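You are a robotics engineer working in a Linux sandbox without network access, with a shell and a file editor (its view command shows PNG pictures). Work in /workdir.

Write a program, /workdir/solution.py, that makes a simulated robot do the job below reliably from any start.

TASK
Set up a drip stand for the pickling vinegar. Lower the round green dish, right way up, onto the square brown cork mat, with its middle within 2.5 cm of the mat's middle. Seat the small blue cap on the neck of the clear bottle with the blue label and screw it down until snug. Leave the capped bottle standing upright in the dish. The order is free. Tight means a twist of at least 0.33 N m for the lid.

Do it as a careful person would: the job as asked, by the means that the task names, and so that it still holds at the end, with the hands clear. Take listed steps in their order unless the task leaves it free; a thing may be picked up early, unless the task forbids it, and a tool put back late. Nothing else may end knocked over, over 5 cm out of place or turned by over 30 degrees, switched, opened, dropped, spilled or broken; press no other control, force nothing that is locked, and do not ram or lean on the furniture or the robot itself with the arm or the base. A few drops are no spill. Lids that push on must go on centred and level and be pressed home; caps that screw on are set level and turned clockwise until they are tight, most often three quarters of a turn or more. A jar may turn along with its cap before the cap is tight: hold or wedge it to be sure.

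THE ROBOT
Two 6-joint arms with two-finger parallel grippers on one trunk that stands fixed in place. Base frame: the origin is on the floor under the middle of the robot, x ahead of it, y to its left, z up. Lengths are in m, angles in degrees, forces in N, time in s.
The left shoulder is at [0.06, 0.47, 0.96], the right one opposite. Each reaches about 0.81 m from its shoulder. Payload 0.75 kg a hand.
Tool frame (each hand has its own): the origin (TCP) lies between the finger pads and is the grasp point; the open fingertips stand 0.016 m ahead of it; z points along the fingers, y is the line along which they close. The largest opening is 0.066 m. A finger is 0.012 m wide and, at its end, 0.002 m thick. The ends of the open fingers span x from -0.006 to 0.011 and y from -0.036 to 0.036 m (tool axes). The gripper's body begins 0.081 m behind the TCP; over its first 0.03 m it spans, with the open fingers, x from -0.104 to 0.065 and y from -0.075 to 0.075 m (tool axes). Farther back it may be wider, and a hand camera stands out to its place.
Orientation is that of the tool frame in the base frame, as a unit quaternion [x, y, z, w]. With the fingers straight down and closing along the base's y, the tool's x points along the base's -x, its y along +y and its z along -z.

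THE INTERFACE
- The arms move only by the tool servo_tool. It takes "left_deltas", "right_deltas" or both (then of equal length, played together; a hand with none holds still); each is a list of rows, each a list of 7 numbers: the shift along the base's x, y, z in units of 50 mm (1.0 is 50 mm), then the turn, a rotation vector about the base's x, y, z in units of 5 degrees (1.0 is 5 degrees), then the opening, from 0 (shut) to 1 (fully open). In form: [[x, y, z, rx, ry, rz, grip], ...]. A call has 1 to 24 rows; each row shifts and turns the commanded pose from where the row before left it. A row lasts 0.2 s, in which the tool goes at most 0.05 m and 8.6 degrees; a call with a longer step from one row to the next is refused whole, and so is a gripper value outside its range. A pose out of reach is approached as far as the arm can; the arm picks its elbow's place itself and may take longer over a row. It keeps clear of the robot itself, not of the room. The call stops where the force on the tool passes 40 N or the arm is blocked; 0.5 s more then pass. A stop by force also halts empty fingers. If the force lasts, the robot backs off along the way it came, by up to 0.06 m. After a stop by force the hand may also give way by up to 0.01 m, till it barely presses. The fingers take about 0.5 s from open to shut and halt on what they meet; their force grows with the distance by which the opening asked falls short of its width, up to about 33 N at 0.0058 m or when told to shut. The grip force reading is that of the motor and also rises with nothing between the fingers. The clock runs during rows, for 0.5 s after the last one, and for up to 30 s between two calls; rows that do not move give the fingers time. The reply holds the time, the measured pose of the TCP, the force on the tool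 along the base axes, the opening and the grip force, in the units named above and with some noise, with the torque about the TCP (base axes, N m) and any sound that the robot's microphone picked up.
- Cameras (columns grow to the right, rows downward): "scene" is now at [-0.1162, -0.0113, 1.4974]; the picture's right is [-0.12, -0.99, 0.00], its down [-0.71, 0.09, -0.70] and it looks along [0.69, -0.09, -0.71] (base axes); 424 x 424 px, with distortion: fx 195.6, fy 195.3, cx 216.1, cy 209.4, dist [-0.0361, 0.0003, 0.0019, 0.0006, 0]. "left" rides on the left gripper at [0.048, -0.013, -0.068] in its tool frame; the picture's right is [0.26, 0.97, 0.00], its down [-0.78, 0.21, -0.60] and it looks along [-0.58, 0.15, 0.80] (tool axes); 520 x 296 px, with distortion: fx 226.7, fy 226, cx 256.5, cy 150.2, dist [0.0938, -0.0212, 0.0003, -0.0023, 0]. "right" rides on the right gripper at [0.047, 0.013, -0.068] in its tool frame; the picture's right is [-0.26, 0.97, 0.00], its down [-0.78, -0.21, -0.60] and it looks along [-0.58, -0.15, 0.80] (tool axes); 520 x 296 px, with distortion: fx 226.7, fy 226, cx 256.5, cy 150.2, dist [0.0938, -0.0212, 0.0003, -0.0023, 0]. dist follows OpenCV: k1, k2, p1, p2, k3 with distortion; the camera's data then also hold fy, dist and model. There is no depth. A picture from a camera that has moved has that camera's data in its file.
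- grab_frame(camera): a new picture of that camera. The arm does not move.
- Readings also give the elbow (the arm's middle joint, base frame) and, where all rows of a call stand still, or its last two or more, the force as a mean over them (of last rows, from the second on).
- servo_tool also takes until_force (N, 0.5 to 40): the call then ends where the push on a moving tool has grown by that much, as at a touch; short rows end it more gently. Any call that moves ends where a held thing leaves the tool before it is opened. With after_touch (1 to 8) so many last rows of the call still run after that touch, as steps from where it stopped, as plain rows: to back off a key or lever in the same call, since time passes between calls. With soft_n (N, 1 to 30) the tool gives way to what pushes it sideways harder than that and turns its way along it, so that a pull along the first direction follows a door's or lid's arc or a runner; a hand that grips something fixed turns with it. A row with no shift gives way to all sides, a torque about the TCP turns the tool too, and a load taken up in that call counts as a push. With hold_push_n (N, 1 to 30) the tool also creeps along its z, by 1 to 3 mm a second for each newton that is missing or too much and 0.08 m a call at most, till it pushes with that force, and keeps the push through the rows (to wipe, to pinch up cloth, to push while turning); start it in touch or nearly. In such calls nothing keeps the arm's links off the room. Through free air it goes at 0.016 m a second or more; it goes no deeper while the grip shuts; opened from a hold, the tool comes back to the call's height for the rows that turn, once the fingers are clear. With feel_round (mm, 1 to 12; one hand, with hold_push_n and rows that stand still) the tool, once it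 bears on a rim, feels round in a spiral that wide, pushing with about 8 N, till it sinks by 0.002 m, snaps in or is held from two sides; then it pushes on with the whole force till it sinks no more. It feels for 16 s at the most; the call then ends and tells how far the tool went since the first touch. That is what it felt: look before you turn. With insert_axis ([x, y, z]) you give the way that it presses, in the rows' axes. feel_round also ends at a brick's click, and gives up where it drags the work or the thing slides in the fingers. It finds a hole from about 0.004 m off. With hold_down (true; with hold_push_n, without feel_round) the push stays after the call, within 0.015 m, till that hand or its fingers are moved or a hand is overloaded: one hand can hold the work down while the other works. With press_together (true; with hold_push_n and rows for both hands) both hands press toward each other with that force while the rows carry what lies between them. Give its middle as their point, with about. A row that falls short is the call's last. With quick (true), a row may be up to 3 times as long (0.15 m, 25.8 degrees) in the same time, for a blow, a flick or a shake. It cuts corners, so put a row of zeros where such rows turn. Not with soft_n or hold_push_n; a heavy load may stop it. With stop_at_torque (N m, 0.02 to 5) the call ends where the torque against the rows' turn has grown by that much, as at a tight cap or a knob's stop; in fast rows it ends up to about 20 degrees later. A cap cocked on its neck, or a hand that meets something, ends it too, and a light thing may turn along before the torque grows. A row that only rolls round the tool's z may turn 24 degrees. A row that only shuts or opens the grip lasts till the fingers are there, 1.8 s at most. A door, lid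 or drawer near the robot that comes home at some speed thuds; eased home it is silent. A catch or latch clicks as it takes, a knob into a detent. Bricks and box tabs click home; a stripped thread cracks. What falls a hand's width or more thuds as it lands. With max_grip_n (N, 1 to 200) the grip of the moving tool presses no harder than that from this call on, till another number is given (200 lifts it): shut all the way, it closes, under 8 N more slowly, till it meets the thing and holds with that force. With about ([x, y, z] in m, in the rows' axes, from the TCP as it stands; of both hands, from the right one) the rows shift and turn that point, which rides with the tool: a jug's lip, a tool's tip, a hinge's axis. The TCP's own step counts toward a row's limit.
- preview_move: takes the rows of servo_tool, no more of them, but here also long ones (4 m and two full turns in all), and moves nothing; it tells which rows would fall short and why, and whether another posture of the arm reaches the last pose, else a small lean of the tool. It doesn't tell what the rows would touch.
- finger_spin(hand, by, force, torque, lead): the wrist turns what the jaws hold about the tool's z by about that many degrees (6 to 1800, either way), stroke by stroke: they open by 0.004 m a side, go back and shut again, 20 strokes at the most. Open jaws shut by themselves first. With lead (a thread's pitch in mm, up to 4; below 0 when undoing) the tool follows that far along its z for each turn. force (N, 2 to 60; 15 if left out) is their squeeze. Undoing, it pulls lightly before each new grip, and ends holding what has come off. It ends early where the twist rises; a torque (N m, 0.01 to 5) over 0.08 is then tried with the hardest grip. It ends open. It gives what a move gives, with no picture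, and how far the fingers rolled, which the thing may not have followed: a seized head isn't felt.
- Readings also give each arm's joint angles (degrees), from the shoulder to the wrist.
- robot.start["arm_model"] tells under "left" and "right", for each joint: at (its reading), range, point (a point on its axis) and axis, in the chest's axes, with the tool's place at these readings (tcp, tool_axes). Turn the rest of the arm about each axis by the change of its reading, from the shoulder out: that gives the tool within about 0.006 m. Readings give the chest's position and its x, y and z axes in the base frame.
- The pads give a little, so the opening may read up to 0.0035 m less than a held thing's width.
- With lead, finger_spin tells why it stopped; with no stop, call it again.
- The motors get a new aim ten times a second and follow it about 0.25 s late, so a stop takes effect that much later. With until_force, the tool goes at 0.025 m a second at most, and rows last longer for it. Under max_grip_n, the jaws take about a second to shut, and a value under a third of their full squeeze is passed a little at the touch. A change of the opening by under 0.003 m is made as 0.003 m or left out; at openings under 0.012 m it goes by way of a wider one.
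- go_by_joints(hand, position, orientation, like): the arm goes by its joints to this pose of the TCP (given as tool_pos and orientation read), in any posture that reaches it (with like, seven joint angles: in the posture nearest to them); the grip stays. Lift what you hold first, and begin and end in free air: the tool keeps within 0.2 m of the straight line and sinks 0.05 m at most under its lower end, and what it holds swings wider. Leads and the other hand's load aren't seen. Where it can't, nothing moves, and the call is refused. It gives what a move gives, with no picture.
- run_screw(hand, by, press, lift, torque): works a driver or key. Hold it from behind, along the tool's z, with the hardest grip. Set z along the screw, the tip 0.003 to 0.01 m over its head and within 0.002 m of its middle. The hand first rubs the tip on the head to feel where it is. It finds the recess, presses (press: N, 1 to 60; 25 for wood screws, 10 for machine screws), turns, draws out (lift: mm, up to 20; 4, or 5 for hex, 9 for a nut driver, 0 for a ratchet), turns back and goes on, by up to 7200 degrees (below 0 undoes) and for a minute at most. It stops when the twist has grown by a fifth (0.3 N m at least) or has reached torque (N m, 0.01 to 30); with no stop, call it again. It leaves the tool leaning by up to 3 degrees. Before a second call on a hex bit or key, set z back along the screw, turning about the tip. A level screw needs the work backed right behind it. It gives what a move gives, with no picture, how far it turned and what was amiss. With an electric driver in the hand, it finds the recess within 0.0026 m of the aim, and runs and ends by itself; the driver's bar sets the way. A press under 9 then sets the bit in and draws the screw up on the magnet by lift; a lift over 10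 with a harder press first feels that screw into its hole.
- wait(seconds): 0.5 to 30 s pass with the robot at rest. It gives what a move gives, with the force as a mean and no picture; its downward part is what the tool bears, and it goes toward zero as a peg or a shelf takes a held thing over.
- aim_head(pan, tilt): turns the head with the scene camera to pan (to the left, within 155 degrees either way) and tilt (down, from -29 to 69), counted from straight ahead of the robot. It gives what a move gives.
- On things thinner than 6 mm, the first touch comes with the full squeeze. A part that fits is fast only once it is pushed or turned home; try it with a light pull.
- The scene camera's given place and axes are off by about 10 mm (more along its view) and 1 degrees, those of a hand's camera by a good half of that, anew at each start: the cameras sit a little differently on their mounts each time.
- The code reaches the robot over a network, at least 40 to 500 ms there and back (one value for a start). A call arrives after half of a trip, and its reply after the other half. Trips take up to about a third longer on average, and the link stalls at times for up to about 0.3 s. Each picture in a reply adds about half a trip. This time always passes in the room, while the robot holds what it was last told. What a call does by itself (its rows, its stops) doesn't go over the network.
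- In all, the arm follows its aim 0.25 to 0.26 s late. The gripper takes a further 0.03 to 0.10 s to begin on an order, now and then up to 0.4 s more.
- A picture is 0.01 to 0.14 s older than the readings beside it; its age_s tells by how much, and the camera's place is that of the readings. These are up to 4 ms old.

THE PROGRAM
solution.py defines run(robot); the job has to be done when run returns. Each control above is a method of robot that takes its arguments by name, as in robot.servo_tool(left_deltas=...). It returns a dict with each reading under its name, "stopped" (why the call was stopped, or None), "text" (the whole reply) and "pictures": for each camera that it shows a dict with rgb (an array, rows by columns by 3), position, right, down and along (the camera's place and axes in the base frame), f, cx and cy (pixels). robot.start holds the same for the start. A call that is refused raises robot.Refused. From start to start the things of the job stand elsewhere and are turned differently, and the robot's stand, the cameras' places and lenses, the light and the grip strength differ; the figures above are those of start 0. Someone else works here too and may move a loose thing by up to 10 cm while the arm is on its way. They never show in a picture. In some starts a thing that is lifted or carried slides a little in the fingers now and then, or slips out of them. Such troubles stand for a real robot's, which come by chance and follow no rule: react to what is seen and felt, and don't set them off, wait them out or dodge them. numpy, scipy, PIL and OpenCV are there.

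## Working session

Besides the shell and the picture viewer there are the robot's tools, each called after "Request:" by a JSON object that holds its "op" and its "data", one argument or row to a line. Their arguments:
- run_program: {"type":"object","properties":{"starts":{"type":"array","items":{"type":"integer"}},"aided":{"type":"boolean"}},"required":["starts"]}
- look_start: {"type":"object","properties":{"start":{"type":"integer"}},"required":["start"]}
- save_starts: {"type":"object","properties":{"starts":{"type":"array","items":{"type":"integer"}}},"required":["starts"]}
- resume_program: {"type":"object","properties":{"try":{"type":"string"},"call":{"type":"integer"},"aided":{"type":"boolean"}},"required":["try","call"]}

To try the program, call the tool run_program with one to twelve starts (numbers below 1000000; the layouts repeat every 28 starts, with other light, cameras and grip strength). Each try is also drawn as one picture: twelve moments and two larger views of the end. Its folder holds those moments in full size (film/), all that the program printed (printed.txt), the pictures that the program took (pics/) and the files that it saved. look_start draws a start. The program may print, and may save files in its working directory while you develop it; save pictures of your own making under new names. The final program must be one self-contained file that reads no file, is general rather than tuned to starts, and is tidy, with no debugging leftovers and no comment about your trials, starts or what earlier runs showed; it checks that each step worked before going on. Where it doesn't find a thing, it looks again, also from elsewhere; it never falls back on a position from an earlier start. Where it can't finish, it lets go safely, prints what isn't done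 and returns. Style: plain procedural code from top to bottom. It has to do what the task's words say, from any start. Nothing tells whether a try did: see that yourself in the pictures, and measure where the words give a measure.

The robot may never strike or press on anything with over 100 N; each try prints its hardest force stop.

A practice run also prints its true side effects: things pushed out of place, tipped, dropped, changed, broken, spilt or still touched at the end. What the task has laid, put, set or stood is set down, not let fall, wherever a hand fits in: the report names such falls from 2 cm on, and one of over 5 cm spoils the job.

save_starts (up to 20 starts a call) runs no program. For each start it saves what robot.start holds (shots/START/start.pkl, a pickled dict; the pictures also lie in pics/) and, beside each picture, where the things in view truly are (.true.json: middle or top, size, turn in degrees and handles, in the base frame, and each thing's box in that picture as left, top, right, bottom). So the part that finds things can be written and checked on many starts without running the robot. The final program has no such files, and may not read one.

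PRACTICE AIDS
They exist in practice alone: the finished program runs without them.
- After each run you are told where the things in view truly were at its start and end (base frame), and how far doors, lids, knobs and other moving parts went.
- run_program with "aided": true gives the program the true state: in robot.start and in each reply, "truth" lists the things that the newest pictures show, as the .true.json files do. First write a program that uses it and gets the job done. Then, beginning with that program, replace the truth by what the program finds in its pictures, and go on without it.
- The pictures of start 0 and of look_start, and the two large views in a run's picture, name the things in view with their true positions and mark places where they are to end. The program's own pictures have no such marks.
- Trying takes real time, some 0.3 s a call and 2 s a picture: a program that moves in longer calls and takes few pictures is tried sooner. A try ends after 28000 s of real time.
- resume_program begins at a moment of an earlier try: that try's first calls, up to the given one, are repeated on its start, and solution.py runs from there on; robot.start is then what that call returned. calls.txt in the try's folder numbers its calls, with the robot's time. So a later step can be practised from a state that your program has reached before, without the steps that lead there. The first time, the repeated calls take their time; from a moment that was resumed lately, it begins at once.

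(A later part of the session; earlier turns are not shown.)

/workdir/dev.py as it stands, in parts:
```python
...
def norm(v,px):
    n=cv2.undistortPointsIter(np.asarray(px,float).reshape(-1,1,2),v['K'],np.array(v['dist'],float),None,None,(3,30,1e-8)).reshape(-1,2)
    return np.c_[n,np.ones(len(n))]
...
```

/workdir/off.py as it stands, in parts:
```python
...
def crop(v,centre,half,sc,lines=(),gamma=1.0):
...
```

Request:
{"op": "run_program", "data": {
  "starts": [185,186,187,188,189,190,191,192,193,194,201,205]
}}

```text
start 185: the program ran to its end; ended at 443 s after 394 calls; force stops 0; side effects: none; picture: runs/053_start185/film.png
truly, at the start (base frame, m): nut dish middle [0.45, -0.262, 0.93], turned -139.0 degrees; cork trivet middle [0.419, 0.007, 0.913], turned -94.0 degrees; condiment bottle middle [0.346, 0.167, 1.026], turned 141.0 degrees; nut dish top [0.45, -0.262, 0.914], turned -139.0 degrees; popping corn cup middle [0.39, 0.6, 0.94], turned -90.0 degrees; apple ring middle [0.36, -0.63, 0.913], turned -90.0 degrees; apple ring middle [0.435, -0.63, 0.913], turned -90.0 degrees; apple ring middle [0.51, -0.63, 0.913], turned -90.0 degrees; popper switch middle [0.513, 0.68, 0.954], turned to 0.0 degrees (shut 0.0, open 60.0); lid middle [0.42, 0.22, 0.919], turned -90.0 degrees; popper hood middle [0.598, 0.719, 1.169], turned to -0.0 degrees (shut 0.0, open 100.0); hot air popcorn popper middle [0.599, 0.68, 1.02], turned -90.0 degrees; lid middle [0.68, -0.518, 0.999], turned -90.0 degrees; screw-top jelly jar middle [0.68, -0.518, 0.956], turned -90.0 degrees; pint canning jar middle [0.65, -0.288, 0.971], turned -90.0 degrees
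truly, at the end (base frame, m): nut dish middle [0.424, 0.004, 0.936], turned -109.0 degrees; cork trivet middle [0.42, 0.008, 0.913], turned -94.0 degrees; condiment bottle middle [0.431, -0.003, 1.036], turned 128.0 degrees; nut dish top [0.424, 0.004, 0.92], turned -109.0 degrees; popping corn cup middle [0.39, 0.6, 0.94], turned -90.0 degrees; apple ring middle [0.36, -0.63, 0.913], turned -90.0 degrees; apple ring middle [0.435, -0.63, 0.913], turned -90.0 degrees; popper hood middle [0.598, 0.719, 1.169], turned to -0.0 degrees (shut 0.0, open 100.0); popper switch middle [0.513, 0.68, 0.954], turned to 0.0 degrees (shut 0.0, open 60.0); apple ring middle [0.51, -0.63, 0.913], turned -90.0 degrees; hot air popcorn popper middle [0.599, 0.68, 1.02], turned -90.0 degrees
truly, parts that move: popper switch turns from 0 (shut) to 60 (open) degrees: 0 at the start, 0 to 0 on the way, 0 at the end; popper hood turns from 0 (shut) to 100 (open) degrees: -0 at the start, -0 to -0 on the way, -0 at the end; jar cabinet right drawer slides from 0 (shut) to 368 (open) mm: 0 at the start, 0 to 0 on the way, 0 at the end; window cabinet right drawer slides from 0 (shut) to 368 (open) mm: 0 at the start, 0 to 0 on the way, 0 at the end; window cabinet left drawer slides from 0 (shut) to 368 (open) mm: 0 at the start, 0 to 0 on the way, 0 at the end
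Setback: the dish is not where it was.
Done: the capped bottle stands in the dish on the mat.

start 186: the program ran to its end; ended at 463 s after 360 calls; force stops 0; side effects: none; picture: runs/053_start186/film.png
truly, at the start (base frame, m): nut dish middle [0.396, -0.248, 0.93], turned 126.0 degrees; cork trivet middle [0.406, -0.011, 0.913], turned -3.0 degrees; condiment bottle middle [0.382, 0.192, 1.026], turned -76.0 degrees; nut dish top [0.396, -0.248, 0.914], turned 126.0 degrees; apple ring middle [0.36, -0.58, 0.913], turned -90.0 degrees; popping corn cup middle [0.39, 0.65, 0.94], turned -90.0 degrees; apple ring middle [0.435, -0.58, 0.913], turned -90.0 degrees; lid middle [0.42, 0.27, 0.919], turned -90.0 degrees; apple ring middle [0.51, -0.58, 0.913], turned -90.0 degrees; lid middle [0.625, -0.5, 0.999], turned -90.0 degrees; screw-top jelly jar middle [0.625, -0.5, 0.956], turned -90.0 degrees; popper switch middle [0.513, 0.73, 0.954], turned to 0.0 degrees (shut 0.0, open 60.0); pint canning jar middle [0.595, -0.27, 0.971], turned -90.0 degrees; popper hood middle [0.598, 0.769, 1.169], turned to -0.0 degrees (shut 0.0, open 100.0); hot air popcorn popper middle [0.599, 0.73, 1.02], turned -90.0 degrees
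truly, at the end (base frame, m): nut dish middle [0.406, -0.012, 0.936], turned 143.0 degrees; cork trivet middle [0.406, -0.011, 0.913], turned -3.0 degrees; condiment bottle middle [0.409, -0.015, 1.036], turned -95.0 degrees; nut dish top [0.406, -0.012, 0.92], turned 143.0 degrees; apple ring middle [0.36, -0.58, 0.913], turned -90.0 degrees; popping corn cup middle [0.39, 0.65, 0.94], turned -90.0 degrees; apple ring middle [0.435, -0.58, 0.913], turned -90.0 degrees; apple ring middle [0.51, -0.58, 0.913], turned -90.0 degrees; lid middle [0.625, -0.5, 0.999], turned -90.0 degrees; popper hood middle [0.598, 0.769, 1.169], turned to -0.0 degrees (shut 0.0, open 100.0); screw-top jelly jar middle [0.625, -0.5, 0.956], turned -90.0 degrees; popper switch middle [0.513, 0.73, 0.954], turned to 0.0 degrees (shut 0.0, open 60.0)
truly, parts that move: popper switch turns from 0 (shut) to 60 (open) degrees: 0 at the start, 0 to 0 on the way, 0 at the end; popper hood turns from 0 (shut) to 100 (open) degrees: -0 at the start, -0 to -0 on the way, -0 at the end; jar cabinet right drawer slides from 0 (shut) to 368 (open) mm: 0 at the start, 0 to 0 on the way, 0 at the end; window cabinet left drawer slides from 0 (shut) to 368 (open) mm: 0 at the start, 0 to 0 on the way, 0 at the end; window cabinet right drawer slides from 0 (shut) to 368 (open) mm: 0 at the start, 0 to 0 on the way, 0 at the end
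Setback: the dish is not where it was.
Done: the capped bottle stands in the dish on the mat.

start 187: the program ran to its end; ended at 405 s after 341 calls; force stops 0; side effects: none; picture: runs/053_start187/film.png
truly, at the start (base frame, m): nut dish middle [0.313, -0.328, 0.93], turned 169.0 degrees; cork trivet middle [0.404, -0.066, 0.913], turned -83.0 degrees; condiment bottle middle [0.294, 0.146, 1.026], turned 151.0 degrees; nut dish top [0.313, -0.328, 0.914], turned 169.0 degrees; apple ring middle [0.31, -0.58, 0.913], turned -90.0 degrees; apple ring middle [0.385, -0.58, 0.913], turned -90.0 degrees; popping corn cup middle [0.34, 0.65, 0.94], turned -90.0 degrees; apple ring middle [0.46, -0.58, 0.913], turned -90.0 degrees; lid middle [0.37, 0.27, 0.919], turned -90.0 degrees; popper switch middle [0.463, 0.73, 0.954], turned to 0.0 degrees (shut 0.0, open 60.0); lid middle [0.63, -0.561, 0.999], turned -90.0 degrees; pint canning jar middle [0.6, -0.331, 0.971], turned -90.0 degrees; popper hood middle [0.548, 0.769, 1.169], turned to -0.0 degrees (shut 0.0, open 100.0); screw-top jelly jar middle [0.63, -0.561, 0.956], turned -90.0 degrees; hot air popcorn popper middle [0.549, 0.73, 1.02], turned -90.0 degrees; jar cabinet right drawer middle [0.462, 0.424, 0.755], slid to 0.0 (shut 0.0, open 0.368)
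truly, at the end (base frame, m): nut dish middle [0.411, -0.075, 0.936], turned 177.0 degrees; cork trivet middle [0.404, -0.066, 0.913], turned -83.0 degrees; condiment bottle middle [0.408, -0.077, 1.036], turned 136.0 degrees; nut dish top [0.411, -0.075, 0.92], turned 177.0 degrees; apple ring middle [0.31, -0.58, 0.913], turned -90.0 degrees; apple ring middle [0.385, -0.58, 0.913], turned -90.0 degrees; popping corn cup middle [0.34, 0.65, 0.94], turned -90.0 degrees; apple ring middle [0.46, -0.58, 0.913], turned -90.0 degrees; popper hood middle [0.548, 0.769, 1.169], turned to -0.0 degrees (shut 0.0, open 100.0); lid middle [0.63, -0.561, 0.999], turned -90.0 degrees; popper switch middle [0.463, 0.73, 0.954], turned to 0.0 degrees (shut 0.0, open 60.0); lid middle [0.408, -0.077, 1.147], turned 39.0 degrees; pint canning jar middle [0.6, -0.331, 0.971], turned -90.0 degrees; screw-top jelly jar middle [0.63, -0.561, 0.956], turned -90.0 degrees; hot air popcorn popper middle [0.549, 0.73, 1.02], turned -90.0 degrees
truly, parts that move: popper switch turns from 0 (shut) to 60 (open) degrees: 0 at the start, 0 to 0 on the way, 0 at the end; popper hood turns from 0 (shut) to 100 (open) degrees: -0 at the start, -0 to -0 on the way, -0 at the end; jar cabinet right drawer slides from 0 (shut) to 368 (open) mm: 0 at the start, 0 to 0 on the way, 0 at the end; blind slat turns from 0 (shut) to 72 (open) degrees: 0 at the start, 0 to 0 on the way, 0 at the end; blind slat turns from 0 (shut) to 72 (open) degrees: 0 at the start, 0 to 0 on the way, 0 at the end; blind slat turns from 0 (shut) to 72 (open) degrees: 0 at the start, 0 to 0 on the way, 0 at the end; blind slat turns from 0 (shut) to 72 (open) degrees: 0 at the start, 0 to 0 on the way, 0 at the end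; blind slat turns from 0 (shut) to 72 (open) degrees: 0 at the start, 0 to 0 on the way, 0 at the end
Setback: the bottle has slid in the left hand.
Done: the capped bottle stands in the dish on the mat.

start 188: the program ran to its end; ended at 437 s after 344 calls; force stops 0; side effects: none; picture: runs/053_start188/film.png
truly, at the start (base frame, m): nut dish middle [0.337, -0.312, 0.93], turned -42.0 degrees; cork trivet middle [0.344, -0.105, 0.913], turned -82.0 degrees; condiment bottle middle [0.397, 0.093, 1.026], turned -151.0 degrees; nut dish top [0.337, -0.312, 0.914], turned -42.0 degrees; popping corn cup middle [0.34, 0.6, 0.94], turned -90.0 degrees; apple ring middle [0.31, -0.63, 0.913], turned -90.0 degrees; apple ring middle [0.385, -0.63, 0.913], turned -90.0 degrees; lid middle [0.574, -0.55, 0.999], turned -90.0 degrees; apple ring middle [0.46, -0.63, 0.913], turned -90.0 degrees; popper switch middle [0.463, 0.68, 0.954], turned to 0.0 degrees (shut 0.0, open 60.0); pint canning jar middle [0.544, -0.32, 0.971], turned -90.0 degrees; lid middle [0.37, 0.22, 0.919], turned -90.0 degrees; popper hood middle [0.548, 0.719, 1.169], turned to -0.0 degrees (shut 0.0, open 100.0); screw-top jelly jar middle [0.574, -0.55, 0.956], turned -90.0 degrees; hot air popcorn popper middle [0.549, 0.68, 1.02], turned -90.0 degrees; jar cabinet right drawer middle [0.462, 0.374, 0.755], slid to 0.0 (shut 0.0, open 0.368)
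truly, at the end (base frame, m): nut dish middle [0.351, -0.11, 0.936], turned -30.0 degrees; cork trivet middle [0.344, -0.105, 0.913], turned -82.0 degrees; condiment bottle middle [0.35, -0.113, 1.036], turned -175.0 degrees; popping corn cup middle [0.34, 0.6, 0.94], turned -90.0 degrees; popper hood middle [0.548, 0.719, 1.169], turned to -0.0 degrees (shut 0.0, open 100.0); apple ring middle [0.31, -0.63, 0.913], turned -90.0 degrees; apple ring middle [0.385, -0.63, 0.913], turned -90.0 degrees; lid middle [0.574, -0.55, 0.999], turned -90.0 degrees; lid middle [0.35, -0.113, 1.148], turned 135.0 degrees; popper switch middle [0.463, 0.68, 0.954], turned to 0.0 degrees (shut 0.0, open 60.0); apple ring middle [0.46, -0.63, 0.913], turned -90.0 degrees; pint canning jar middle [0.544, -0.32, 0.971], turned -90.0 degrees; screw-top jelly jar middle [0.574, -0.55, 0.956], turned -90.0 degrees; hot air popcorn popper middle [0.549, 0.68, 1.02], turned -90.0 degrees
truly, parts that move: popper switch turns from 0 (shut) to 60 (open) degrees: 0 at the start, 0 to 0 on the way, 0 at the end; popper hood turns from 0 (shut) to 100 (open) degrees: -0 at the start, -0 to -0 on the way, -0 at the end; jar cabinet right drawer slides from 0 (shut) to 368 (open) mm: 0 at the start, 0 to 0 on the way, 0 at the end; blind slat turns from 0 (shut) to 72 (open) degrees: 0 at the start, 0 to 0 on the way, 0 at the end; blind slat turns from 0 (shut) to 72 (open) degrees: 0 at the start, 0 to 0 on the way, 0 at the end; blind slat turns from 0 (shut) to 72 (open) degrees: 0 at the start, 0 to 0 on the way, 0 at the end; blind slat turns from 0 (shut) to 72 (open) degrees: 0 at the start, 0 to 0 on the way, 0 at the end; blind slat turns from 0 (shut) to 72 (open) degrees: 0 at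 the start, 0 to 0 on the way, 0 at the end
Done: the capped bottle stands in the dish on the mat.

start 189: the program ran to its end; ended at 464 s after 361 calls; force stops 0; side effects: none; picture: runs/053_start189/film.png
truly, at the start (base frame, m): nut dish middle [0.376, -0.373, 0.93], turned 149.0 degrees; cork trivet middle [0.378, -0.162, 0.913], turned 88.0 degrees; condiment bottle middle [0.461, 0.04, 1.026], turned -117.0 degrees; nut dish top [0.376, -0.373, 0.914], turned 149.0 degrees; popping corn cup middle [0.34, 0.55, 0.94], turned -90.0 degrees; popper switch middle [0.463, 0.63, 0.954], turned to 0.0 degrees (shut 0.0, open 60.0); apple ring middle [0.31, -0.68, 0.913], turned -90.0 degrees; apple ring middle [0.385, -0.68, 0.913], turned -90.0 degrees; hot air popcorn popper middle [0.549, 0.63, 1.02], turned -90.0 degrees; pint canning jar middle [0.575, -0.37, 0.971], turned -90.0 degrees; apple ring middle [0.46, -0.68, 0.913], turned -90.0 degrees; lid middle [0.605, -0.6, 0.999], turned -90.0 degrees; lid middle [0.37, 0.17, 0.919], turned -90.0 degrees; screw-top jelly jar middle [0.605, -0.6, 0.956], turned -90.0 degrees
truly, at the end (base frame, m): nut dish middle [0.379, -0.168, 0.936], turned 170.0 degrees; cork trivet middle [0.378, -0.162, 0.913], turned 88.0 degrees; condiment bottle middle [0.375, -0.164, 1.036], turned -149.0 degrees; nut dish top [0.379, -0.168, 0.92], turned 170.0 degrees; lid middle [0.375, -0.164, 1.147], turned 134.0 degrees; apple ring middle [0.31, -0.68, 0.913], turned -90.0 degrees; apple ring middle [0.385, -0.68, 0.913], turned -90.0 degrees; hot air popcorn popper middle [0.549, 0.63, 1.02], turned -90.0 degrees; pint canning jar middle [0.575, -0.37, 0.971], turned -90.0 degrees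; lid middle [0.605, -0.6, 0.999], turned -90.0 degrees; apple ring middle [0.46, -0.68, 0.913], turned -90.0 degrees; screw-top jelly jar middle [0.605, -0.6, 0.956], turned -90.0 degrees
truly, parts that move: popper switch turns from 0 (shut) to 60 (open) degrees: 0 at the start, 0 to 0 on the way, 0 at the end; jar cabinet right drawer slides from 0 (shut) to 368 (open) mm: 0 at the start, 0 to 0 on the way, 0 at the end; window cabinet right drawer slides from 0 (shut) to 368 (open) mm: 0 at the start, 0 to 0 on the way, 0 at the end; popper hood turns from 0 (shut) to 100 (open) degrees: -0 at the start, -0 to -0 on the way, -0 at the end; blind slat turns from 0 (shut) to 72 (open) degrees: 0 at the start, 0 to 0 on the way, 0 at the end; blind slat turns from 0 (shut) to 72 (open) degrees: 0 at the start, 0 to 0 on the way, 0 at the end; blind slat turns from 0 (shut) to 72 (open) degrees: 0 at the start, 0 to 0 on the way, 0 at the end; blind slat turns from 0 (shut) to 72 (open) degrees: 0 at the start, 0 to 0 on the way, 0 at the end
Done: the capped bottle stands in the dish on the mat.

start 190: the program ran to its end; ended at 421 s after 361 calls; force stops 0; side effects: none; picture: runs/053_start190/film.png
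truly, at the start (base frame, m): nut dish middle [0.409, -0.293, 0.93], turned 159.0 degrees; cork trivet middle [0.407, 0.024, 0.913], turned 91.0 degrees; condiment bottle middle [0.404, 0.198, 1.026], turned 88.0 degrees; nut dish top [0.409, -0.293, 0.914], turned 159.0 degrees; apple ring middle [0.31, -0.58, 0.913], turned -90.0 degrees; apple ring middle [0.385, -0.58, 0.913], turned -90.0 degrees; popping corn cup middle [0.34, 0.65, 0.94], turned -90.0 degrees; apple ring middle [0.46, -0.58, 0.913], turned -90.0 degrees; lid middle [0.37, 0.27, 0.919], turned -90.0 degrees; lid middle [0.63, -0.449, 0.999], turned -90.0 degrees; popper switch middle [0.463, 0.73, 0.954], turned to 0.0 degrees (shut 0.0, open 60.0); popper hood middle [0.548, 0.769, 1.169], turned to -0.0 degrees (shut 0.0, open 100.0); screw-top jelly jar middle [0.63, -0.449, 0.956], turned -90.0 degrees; hot air popcorn popper middle [0.549, 0.73, 1.02], turned -90.0 degrees; jar cabinet right drawer middle [0.462, 0.424, 0.755], slid to 0.0 (shut 0.0, open 0.368); window cabinet right drawer middle [0.463, -0.534, 0.756], slid to 0.0 (shut 0.0, open 0.368)
truly, at the end (base frame, m): nut dish middle [0.408, 0.025, 0.936], turned -179.0 degrees; cork trivet middle [0.408, 0.026, 0.913], turned 91.0 degrees; condiment bottle middle [0.408, 0.024, 1.036], turned 73.0 degrees; nut dish top [0.408, 0.025, 0.92], turned -179.0 degrees; apple ring middle [0.31, -0.58, 0.913], turned -90.0 degrees; popping corn cup middle [0.34, 0.65, 0.94], turned -90.0 degrees; apple ring middle [0.385, -0.58, 0.913], turned -90.0 degrees; apple ring middle [0.46, -0.58, 0.913], turned -90.0 degrees; popper hood middle [0.548, 0.769, 1.169], turned to -0.0 degrees (shut 0.0, open 100.0); lid middle [0.63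, -0.449, 0.999], turned -90.0 degrees; popper switch middle [0.463, 0.73, 0.954], turned to 0.0 degrees (shut 0.0, open 60.0); hot air popcorn popper middle [0.549, 0.73, 1.02], turned -90.0 degrees; screw-top jelly jar middle [0.63, -0.449, 0.956], turned -90.0 degrees
truly, parts that move: popper switch turns from 0 (shut) to 60 (open) degrees: 0 at the start, 0 to 0 on the way, 0 at the end; popper hood turns from 0 (shut) to 100 (open) degrees: -0 at the start, -0 to -0 on the way, -0 at the end; jar cabinet right drawer slides from 0 (shut) to 368 (open) mm: 0 at the start, 0 to 0 on the way, 0 at the end; window cabinet right drawer slides from 0 (shut) to 368 (open) mm: 0 at the start, 0 to 0 on the way, 0 at the end; blind slat turns from 0 (shut) to 72 (open) degrees: 0 at the start, 0 to 0 on the way, 0 at the end; blind slat turns from 0 (shut) to 72 (open) degrees: 0 at the start, 0 to 0 on the way, 0 at the end; blind slat turns from 0 (shut) to 72 (open) degrees: 0 at the start, 0 to 0 on the way, 0 at the end; blind slat turns from 0 (shut) to 72 (open) degrees: 0 at the start, 0 to 0 on the way, 0 at the end
Setback: the dish is not where it was.
Setback: the dish has slid in the right hand.
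Done: the capped bottle stands in the dish on the mat.

start 191: the program ran to its end; ended at 388 s after 359 calls; force stops 0; side effects: none; picture: runs/053_start191/film.png
truly, at the start (base frame, m): nut dish middle [0.49, -0.226, 0.93], turned 142.0 degrees; cork trivet middle [0.425, 0.03, 0.913], turned 173.0 degrees; condiment bottle middle [0.486, 0.22, 1.026], turned -177.0 degrees; nut dish top [0.49, -0.226, 0.914], turned 142.0 degrees; apple ring middle [0.36, -0.53, 0.913], turned -90.0 degrees; apple ring middle [0.435, -0.53, 0.913], turned -90.0 degrees; lid middle [0.42, 0.32, 0.919], turned -90.0 degrees; apple ring middle [0.51, -0.53, 0.913], turned -90.0 degrees; popping corn cup middle [0.39, 0.7, 0.94], turned -90.0 degrees; popper switch middle [0.513, 0.78, 0.954], turned to 0.0 degrees (shut 0.0, open 60.0); lid middle [0.709, -0.45, 0.999], turned -90.0 degrees
truly, at the end (base frame, m): nut dish middle [0.426, 0.031, 0.936], turned 163.0 degrees; cork trivet middle [0.426, 0.031, 0.913], turned 173.0 degrees; condiment bottle middle [0.424, 0.031, 1.036], turned 160.0 degrees; apple ring middle [0.36, -0.53, 0.913], turned -90.0 degrees; apple ring middle [0.435, -0.53, 0.913], turned -90.0 degrees; popping corn cup middle [0.39, 0.7, 0.94], turned -90.0 degrees; apple ring middle [0.51, -0.53, 0.913], turned -90.0 degrees
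truly, parts that move: popper switch turns from 0 (shut) to 60 (open) degrees: 0 at the start, 0 to 0 on the way, 0 at the end; jar cabinet right drawer slides from 0 (shut) to 368 (open) mm: 0 at the start, 0 to 0 on the way, 0 at the end; window cabinet right drawer slides from 0 (shut) to 368 (open) mm: 0 at the start, 0 to 0 on the way, 0 at the end; dehydrator top tray slides from 0 (shut) to 190 (open) mm: 0 at the start, 0 to 0 on the way, 0 at the end; dehydrator middle tray slides from 0 (shut) to 190 (open) mm: 0 at the start, 0 to 0 on the way, 0 at the end; window cabinet left drawer slides from 0 (shut) to 368 (open) mm: 0 at the start, 0 to 0 on the way, 0 at the end
Done: the capped bottle stands in the dish on the mat.

start 192: the program ran to its end; ended at 565 s after 405 calls; force stops 0; side effects: none; picture: runs/053_start192/film.png
truly, at the start (base frame, m): nut dish middle [0.441, -0.243, 0.93], turned -93.0 degrees; cork trivet middle [0.35, 0.009, 0.913], turned 5.0 degrees; condiment bottle middle [0.448, 0.268, 1.026], turned -55.0 degrees; nut dish top [0.441, -0.243, 0.914], turned -93.0 degrees; apple ring middle [0.31, -0.58, 0.913], turned -90.0 degrees; apple ring middle [0.385, -0.58, 0.913], turned -90.0 degrees; popping corn cup middle [0.34, 0.65, 0.94], turned -90.0 degrees; apple ring middle [0.46, -0.58, 0.913], turned -90.0 degrees; lid middle [0.37, 0.27, 0.919], turned -90.0 degrees; lid middle [0.63, -0.456, 0.999], turned -90.0 degrees; popper switch middle [0.463, 0.73, 0.954], turned to 0.0 degrees (shut 0.0, open 60.0); popper hood middle [0.548, 0.769, 1.169], turned to -0.0 degrees (shut 0.0, open 100.0); screw-top jelly jar middle [0.63, -0.456, 0.956], turned -90.0 degrees; hot air popcorn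 popper middle [0.549, 0.73, 1.02], turned -90.0 degrees; pint canning jar middle [0.6, -0.226, 0.971], turned -90.0 degrees; jar cabinet right drawer middle [0.462, 0.424, 0.755], slid to 0.0 (shut 0.0, open 0.368)
truly, at the end (base frame, m): nut dish middle [0.35, 0.009, 0.936], turned -67.0 degrees; cork trivet middle [0.35, 0.01, 0.913], turned 5.0 degrees; condiment bottle middle [0.35, 0.007, 1.036], turned -90.0 degrees; apple ring middle [0.31, -0.58, 0.913], turned -90.0 degrees; apple ring middle [0.385, -0.58, 0.913], turned -90.0 degrees; popping corn cup middle [0.34, 0.65, 0.94], turned -90.0 degrees; apple ring middle [0.46, -0.58, 0.913], turned -90.0 degrees; lid middle [0.63, -0.456, 0.999], turned -90.0 degrees; popper hood middle [0.548, 0.769, 1.169], turned to -0.0 degrees (shut 0.0, open 100.0); popper switch middle [0.463, 0.73, 0.954], turned to 0.0 degrees (shut 0.0, open 60.0); screw-top jelly jar middle [0.63, -0.456, 0.956], turned -90.0 degrees; hot air popcorn popper middle [0.549, 0.73, 1.02], turned -90.0 degrees
truly, parts that move: popper switch turns from 0 (shut) to 60 (open) degrees: 0 at the start, 0 to 0 on the way, 0 at the end; popper hood turns from 0 (shut) to 100 (open) degrees: -0 at the start, -0 to -0 on the way, -0 at the end; jar cabinet right drawer slides from 0 (shut) to 368 (open) mm: 0 at the start, 0 to 0 on the way, 0 at the end; window cabinet right drawer slides from 0 (shut) to 368 (open) mm: 0 at the start, 0 to 0 on the way, 0 at the end; blind slat turns from 0 (shut) to 72 (open) degrees: 0 at the start, 0 to 0 on the way, 0 at the end; blind slat turns from 0 (shut) to 72 (open) degrees: 0 at the start, 0 to 0 on the way, 0 at the end; blind slat turns from 0 (shut) to 72 (open) degrees: 0 at the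 start, 0 to 0 on the way, 0 at the end; blind slat turns from 0 (shut) to 72 (open) degrees: 0 at the start, 0 to 0 on the way, 0 at the end
Done: the capped bottle stands in the dish on the mat.

start 193: the program ran to its end; ended at 468 s after 366 calls; force stops 0; side effects: none; picture: runs/053_start193/film.png
truly, at the start (base frame, m): nut dish middle [0.328, -0.313, 0.93], turned -127.0 degrees; cork trivet middle [0.357, -0.02, 0.913], turned -90.0 degrees; condiment bottle middle [0.386, 0.147, 1.026], turned -68.0 degrees; nut dish top [0.328, -0.313, 0.914], turned -127.0 degrees; apple ring middle [0.31, -0.58, 0.913], turned -90.0 degrees; apple ring middle [0.385, -0.58, 0.913], turned -90.0 degrees; popping corn cup middle [0.34, 0.65, 0.94], turned -90.0 degrees; apple ring middle [0.46, -0.58, 0.913], turned -90.0 degrees; lid middle [0.37, 0.27, 0.919], turned -90.0 degrees; lid middle [0.587, -0.5, 0.999], turned -90.0 degrees; screw-top jelly jar middle [0.587, -0.5, 0.956], turned -90.0 degrees; popper switch middle [0.463, 0.73, 0.954], turned to 0.0 degrees (shut 0.0, open 60.0); pint canning jar middle [0.557, -0.27, 0.971], turned -90.0 degrees; popper hood middle [0.548, 0.769, 1.169], turned to -0.0 degrees (shut 0.0, open 100.0); hot air popcorn popper middle [0.549, 0.73, 1.02], turned -90.0 degrees; jar cabinet right drawer middle [0.462, 0.424, 0.755], slid to 0.0 (shut 0.0, open 0.368)
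truly, at the end (base frame, m): nut dish middle [0.363, -0.026, 0.936], turned -105.0 degrees; cork trivet middle [0.357, -0.02, 0.913], turned -90.0 degrees; condiment bottle middle [0.361, -0.034, 1.036], turned -76.0 degrees; apple ring middle [0.31, -0.58, 0.913], turned -90.0 degrees; apple ring middle [0.385, -0.58, 0.913], turned -90.0 degrees; popping corn cup middle [0.34, 0.65, 0.94], turned -90.0 degrees; lid middle [0.587, -0.5, 0.999], turned -90.0 degrees; apple ring middle [0.46, -0.58, 0.913], turned -90.0 degrees; screw-top jelly jar middle [0.587, -0.5, 0.956], turned -90.0 degrees; popper hood middle [0.548, 0.769, 1.169], turned to -0.0 degrees (shut 0.0, open 100.0); pint canning jar middle [0.557, -0.27, 0.971], turned -90.0 degrees; popper switch middle [0.463, 0.73, 0.954], turned to 0.0 degrees (shut 0.0, open 60.0); lid middle [0.361, -0.034, 1.148], turned 64.0 degrees; hot air popcorn popper middle [0.549, 0.73, 1.02], turned -90.0 degrees
truly, parts that move: popper switch turns from 0 (shut) to 60 (open) degrees: 0 at the start, 0 to 0 on the way, 0 at the end; popper hood turns from 0 (shut) to 100 (open) degrees: -0 at the start, -0 to -0 on the way, -0 at the end; jar cabinet right drawer slides from 0 (shut) to 368 (open) mm: 0 at the start, 0 to 0 on the way, 0 at the end; blind slat turns from 0 (shut) to 72 (open) degrees: 0 at the start, 0 to 0 on the way, 0 at the end; blind slat turns from 0 (shut) to 72 (open) degrees: 0 at the start, 0 to 0 on the way, 0 at the end; blind slat turns from 0 (shut) to 72 (open) degrees: 0 at the start, 0 to 0 on the way, 0 at the end; blind slat turns from 0 (shut) to 72 (open) degrees: 0 at the start, 0 to 0 on the way, 0 at the end; blind slat turns from 0 (shut) to 72 (open) degrees: 0 at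 the start, 0 to 0 on the way, 0 at the end
Setback: the bottle has slid in the left hand.
Done: the capped bottle stands in the dish on the mat.

start 194: the program ran to its end; ended at 478 s after 357 calls; force stops 0; side effects: none; picture: runs/053_start194/film.png
truly, at the start (base frame, m): nut dish middle [0.5, -0.266, 0.93], turned 37.0 degrees; cork trivet middle [0.435, -0.06, 0.913], turned -80.0 degrees; condiment bottle middle [0.451, 0.144, 1.026], turned 167.0 degrees; nut dish top [0.5, -0.266, 0.914], turned 37.0 degrees; popping corn cup middle [0.39, 0.6, 0.94], turned -90.0 degrees; apple ring middle [0.36, -0.63, 0.913], turned -90.0 degrees; apple ring middle [0.435, -0.63, 0.913], turned -90.0 degrees; apple ring middle [0.51, -0.63, 0.913], turned -90.0 degrees; popper switch middle [0.513, 0.68, 0.954], turned to 0.0 degrees (shut 0.0, open 60.0); lid middle [0.42, 0.22, 0.919], turned -90.0 degrees; popper hood middle [0.598, 0.719, 1.169], turned to -0.0 degrees (shut 0.0, open 100.0); hot air popcorn popper middle [0.599, 0.68, 1.02], turned -90.0 degrees
truly, at the end (base frame, m): nut dish middle [0.43, -0.056, 0.936], turned 66.0 degrees; cork trivet middle [0.435, -0.06, 0.913], turned -80.0 degrees; condiment bottle middle [0.431, -0.056, 1.036], turned 152.0 degrees; nut dish top [0.43, -0.056, 0.92], turned 66.0 degrees; popping corn cup middle [0.39, 0.6, 0.94], turned -90.0 degrees; apple ring middle [0.36, -0.63, 0.913], turned -90.0 degrees; apple ring middle [0.435, -0.63, 0.913], turned -90.0 degrees; popper hood middle [0.598, 0.719, 1.169], turned to -0.0 degrees (shut 0.0, open 100.0); popper switch middle [0.513, 0.68, 0.954], turned to 0.0 degrees (shut 0.0, open 60.0); apple ring middle [0.51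, -0.63, 0.913], turned -90.0 degrees; lid middle [0.431, -0.056, 1.147], turned 138.0 degrees; hot air popcorn popper middle [0.599, 0.68, 1.02], turned -90.0 degrees
truly, parts that move: popper switch turns from 0 (shut) to 60 (open) degrees: 0 at the start, 0 to 0 on the way, 0 at the end; popper hood turns from 0 (shut) to 100 (open) degrees: -0 at the start, -0 to -0 on the way, -0 at the end; jar cabinet right drawer slides from 0 (shut) to 368 (open) mm: 0 at the start, 0 to 0 on the way, 0 at the end; window cabinet left drawer slides from 0 (shut) to 368 (open) mm: 0 at the start, 0 to 0 on the way, 0 at the end; window cabinet right drawer slides from 0 (shut) to 368 (open) mm: 0 at the start, 0 to 0 on the way, 0 at the end
Done: the capped bottle stands in the dish on the mat.

start 201: the program ran to its end; ended at 461 s after 358 calls; force stops 0; side effects: none; picture: runs/053_start201/film.png
truly, at the start (base frame, m): nut dish middle [0.368, -0.274, 0.93], turned 82.0 degrees; cork trivet middle [0.329, -0.07, 0.913], turned -90.0 degrees; condiment bottle middle [0.391, 0.142, 1.026], turned -158.0 degrees; nut dish top [0.368, -0.274, 0.914], turned 82.0 degrees; popping corn cup middle [0.34, 0.6, 0.94], turned -90.0 degrees; apple ring middle [0.31, -0.63, 0.913], turned -90.0 degrees; apple ring middle [0.385, -0.63, 0.913], turned -90.0 degrees; lid middle [0.559, -0.55, 0.999], turned -90.0 degrees; apple ring middle [0.46, -0.63, 0.913], turned -90.0 degrees; popper switch middle [0.463, 0.68, 0.954], turned to 0.0 degrees (shut 0.0, open 60.0); pint canning jar middle [0.529, -0.32, 0.971], turned -90.0 degrees; screw-top jelly jar middle [0.559, -0.55, 0.956], turned -90.0 degrees; lid middle [0.37, 0.22, 0.919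], turned -90.0 degrees; popper hood middle [0.548, 0.719, 1.169], turned to -0.0 degrees (shut 0.0, open 100.0); hot air popcorn popper middle [0.549, 0.68, 1.02], turned -90.0 degrees; syrup pitcher middle [0.679, -0.573, 0.96], turned -90.0 degrees
truly, at the end (base frame, m): nut dish middle [0.318, -0.069, 0.936], turned 111.0 degrees; cork trivet middle [0.329, -0.071, 0.913], turned -90.0 degrees; condiment bottle middle [0.321, -0.074, 1.036], turned 179.0 degrees; nut dish top [0.318, -0.069, 0.92], turned 111.0 degrees; popping corn cup middle [0.34, 0.6, 0.94], turned -90.0 degrees; lid middle [0.559, -0.55, 0.999], turned -90.0 degrees; apple ring middle [0.31, -0.63, 0.913], turned -90.0 degrees; popper hood middle [0.548, 0.719, 1.169], turned to -0.0 degrees (shut 0.0, open 100.0); apple ring middle [0.385, -0.63, 0.913], turned -90.0 degrees; pint canning jar middle [0.529, -0.32, 0.971], turned -90.0 degrees; popper switch middle [0.463, 0.68, 0.954], turned to 0.0 degrees (shut 0.0, open 60.0); apple ring middle [0.46, -0.63, 0.913], turned -90.0 degrees; screw-top jelly jar middle [0.559, -0.55, 0.956], turned -90.0 degrees; hot air popcorn popper middle [0.549, 0.68, 1.02], turned -90.0 degrees; lid middle [0.321, -0.074, 1.147], turned 128.0 degrees
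truly, parts that move: popper switch turns from 0 (shut) to 60 (open) degrees: 0 at the start, 0 to 0 on the way, 0 at the end; popper hood turns from 0 (shut) to 100 (open) degrees: -0 at the start, -0 to -0 on the way, -0 at the end; blind slat turns from 0 (shut) to 72 (open) degrees: 0 at the start, 0 to 0 on the way, 0 at the end; blind slat turns from 0 (shut) to 72 (open) degrees: 0 at the start, 0 to 0 on the way, 0 at the end; blind slat turns from 0 (shut) to 72 (open) degrees: 0 at the start, 0 to 0 on the way, 0 at the end; blind slat turns from 0 (shut) to 72 (open) degrees: 0 at the start, 0 to 0 on the way, 0 at the end; blind slat turns from 0 (shut) to 72 (open) degrees: 0 at the start, 0 to 0 on the way, 0 at the end; jar cabinet right drawer slides from 0 (shut) to 368 (open) mm: 0 at the start, 0 to 0 on the way, 0 at the end
Done: the capped bottle stands in the dish on the mat.

start 205: the program ran to its end; ended at 434 s after 373 calls; force stops 0; side effects: none; picture: runs/053_start205/film.png
truly, at the start (base frame, m): nut dish middle [0.376, -0.2, 0.93], turned -1.0 degrees; cork trivet middle [0.372, 0.06, 0.913], turned -93.0 degrees; condiment bottle middle [0.474, 0.296, 1.026], turned -112.0 degrees; nut dish top [0.376, -0.2, 0.914], turned -1.0 degrees; apple ring middle [0.31, -0.58, 0.913], turned -90.0 degrees; apple ring middle [0.385, -0.58, 0.913], turned -90.0 degrees; popping corn cup middle [0.34, 0.65, 0.94], turned -90.0 degrees; apple ring middle [0.46, -0.58, 0.913], turned -90.0 degrees; lid middle [0.37, 0.27, 0.919], turned -90.0 degrees; lid middle [0.63, -0.444, 0.999], turned -90.0 degrees; popper switch middle [0.463, 0.73, 0.954], turned to 0.0 degrees (shut 0.0, open 60.0); popper hood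 middle [0.548, 0.769, 1.169], turned to -0.0 degrees (shut 0.0, open 100.0); screw-top jelly jar middle [0.63, -0.444, 0.956], turned -90.0 degrees; hot air popcorn popper middle [0.549, 0.73, 1.02], turned -90.0 degrees; jar cabinet right drawer middle [0.462, 0.424, 0.755], slid to 0.0 (shut 0.0, open 0.368); window cabinet right drawer middle [0.463, -0.534, 0.756], slid to 0.0 (shut 0.0, open 0.368)
truly, at the end (base frame, m): nut dish middle [0.371, 0.06, 0.936], turned 28.0 degrees; cork trivet middle [0.372, 0.061, 0.913], turned -93.0 degrees; condiment bottle middle [0.367, 0.062, 1.036], turned -140.0 degrees; apple ring middle [0.31, -0.58, 0.913], turned -90.0 degrees; popping corn cup middle [0.34, 0.65, 0.94], turned -90.0 degrees; apple ring middle [0.385, -0.58, 0.913], turned -90.0 degrees; apple ring middle [0.46, -0.58, 0.913], turned -90.0 degrees; popper hood middle [0.548, 0.769, 1.169], turned to -0.0 degrees (shut 0.0, open 100.0); popper switch middle [0.463, 0.73, 0.954], turned to 0.0 degrees (shut 0.0, open 60.0); lid middle [0.63, -0.444, 0.999], turned -90.0 degrees; lid middle [0.367, 0.062, 1.148], turned 117.0 degrees; hot air popcorn popper middle [0.549, 0.73, 1.02], turned -90.0 degrees; screw-top jelly jar middle [0.63, -0.444, 0.956], turned -90.0 degrees
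truly, parts that move: popper switch turns from 0 (shut) to 60 (open) degrees: 0 at the start, 0 to 0 on the way, 0 at the end; popper hood turns from 0 (shut) to 100 (open) degrees: -0 at the start, -0 to -0 on the way, -0 at the end; jar cabinet right drawer slides from 0 (shut) to 368 (open) mm: 0 at the start, 0 to 0 on the way, 0 at the end; window cabinet right drawer slides from 0 (shut) to 368 (open) mm: 0 at the start, 0 to 0 on the way, 0 at the end; blind slat turns from 0 (shut) to 72 (open) degrees: 0 at the start, 0 to 0 on the way, 0 at the end; blind slat turns from 0 (shut) to 72 (open) degrees: 0 at the start, 0 to 0 on the way, 0 at the end; blind slat turns from 0 (shut) to 72 (open) degrees: 0 at the start, 0 to 0 on the way, 0 at the end; blind slat turns from 0 (shut) to 72 (open) degrees: 0 at the start, 0 to 0 on the way, 0 at the end
Setback: the dish is not where it was.
Done: the capped bottle stands in the dish on the mat.
```

```bash
cd /workdir; python3 - <<'E'
from PIL import Image, ImageDraw
import glob, numpy as np
S=[185,186,187,188,189,190,191,192,193,194,201,205]
W=Image.new('RGB',(4*400,3*400))
for i,n in enumerate(S):
    f=sorted(glob.glob(f'runs/053_start{n}/film/*.png'))[-1]
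    c=Image.open(f).convert('RGB').crop((220,80,420,280)).resize((400,400),Image.LANCZOS)
    ImageDraw.Draw(c).text((4,4),str(n),fill=(255,255,0))
    W.paste(c,((i%4)*400,(i//4)*400))
W.save('end053.png')
E={185:((.424,.004),(.42,.008)),186:((.406,-.012),(.406,-.011)),187:((.411,-.075),(.404,-.066)),188:((.351,-.11),(.344,-.105)),189:((.379,-.168),(.378,-.162)),190:((.408,.025),(.408,.026)),191:((.426,.031),(.426,.031)),192:((.35,.009),(.35,.01)),193:((.363,-.026),(.357,-.02)),194:((.43,-.056),(.435,-.06)),201:((.318,-.069),(.329,-.071)),205:((.371,.06),(.372,.061))}
print({n:round(float(np.linalg.norm(np.subtract(*v)))*100,1) for n,v in E.items()})
E
cmp solution.py runs/053_start185/solution.py && echo "file = tested file"; grep -n "open(\|pickle\|truth\|DEV\|import " solution.py
```

```text
{185: 0.6, 186: 0.1, 187: 1.1, 188: 0.9, 189: 0.6, 190: 0.1, 191: 0.0, 192: 0.1, 193: 0.8, 194: 0.6, 201: 1.1, 205: 0.1}
file = tested file
6:import cv2
7:import numpy as np
8:from scipy.spatial.transform import Rotation
```

View /workdir/end053.png

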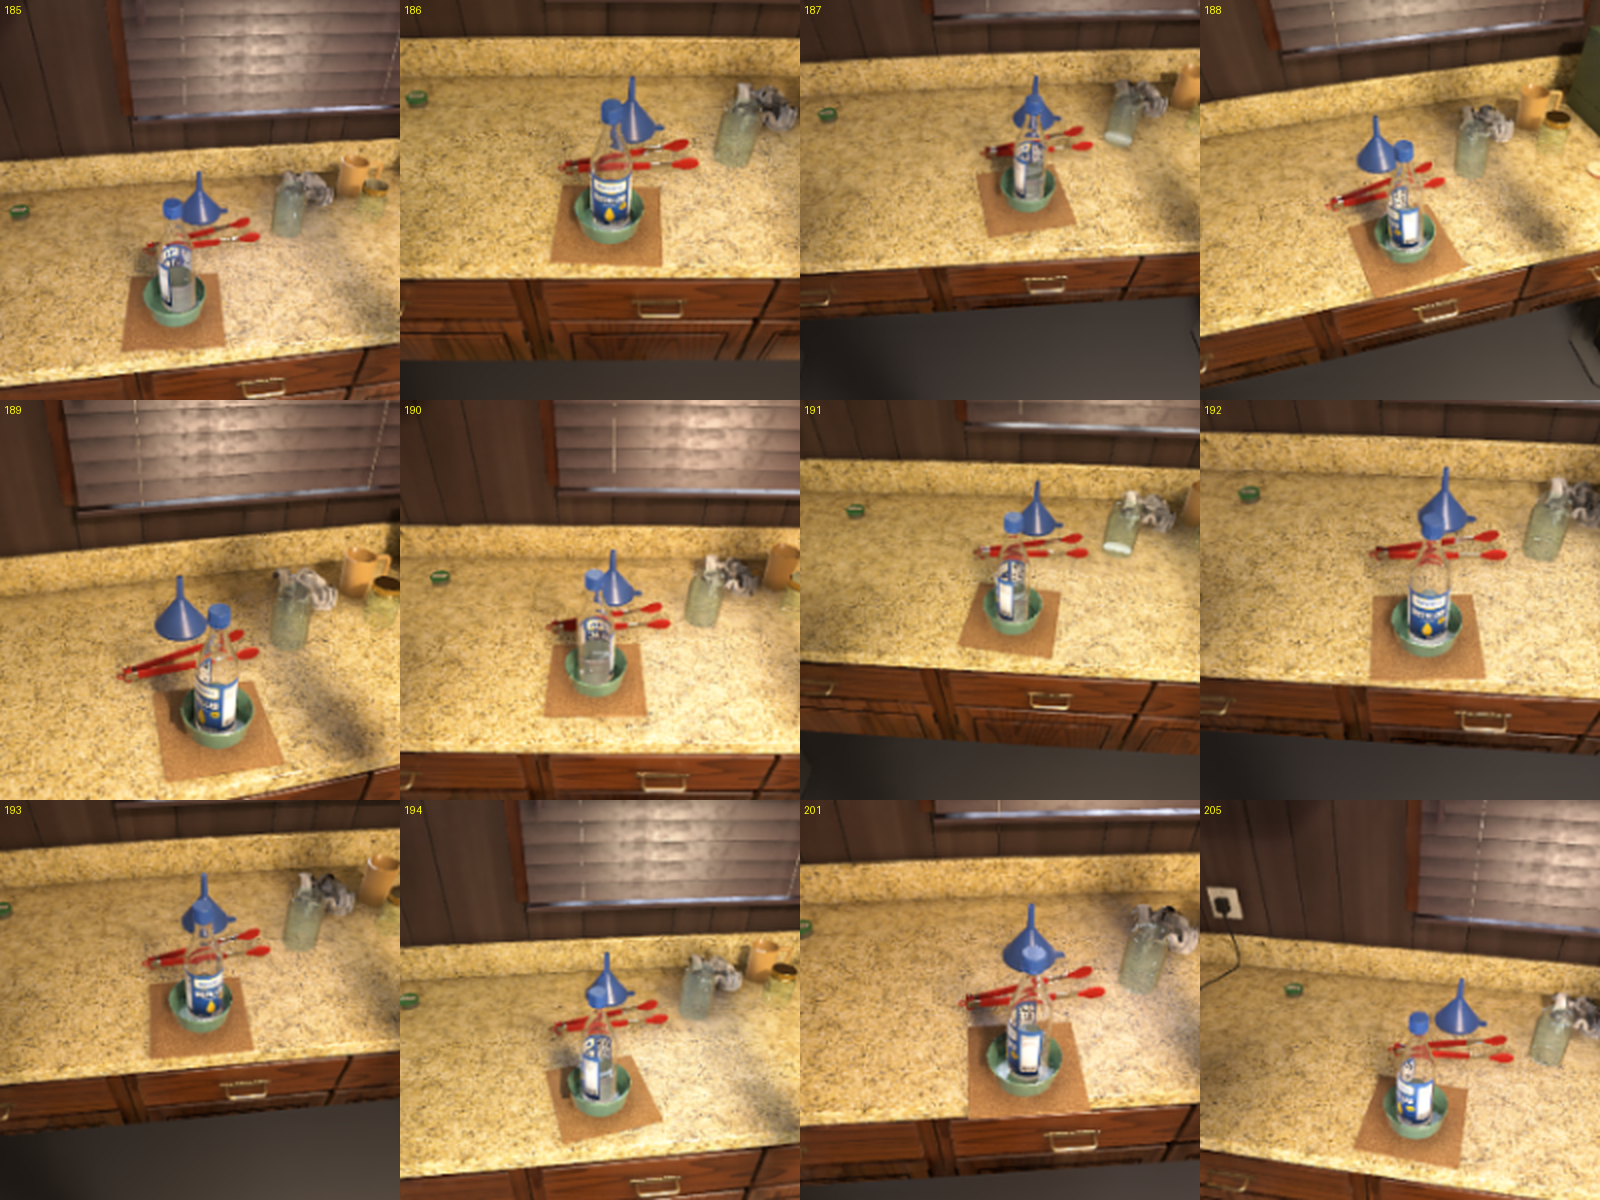

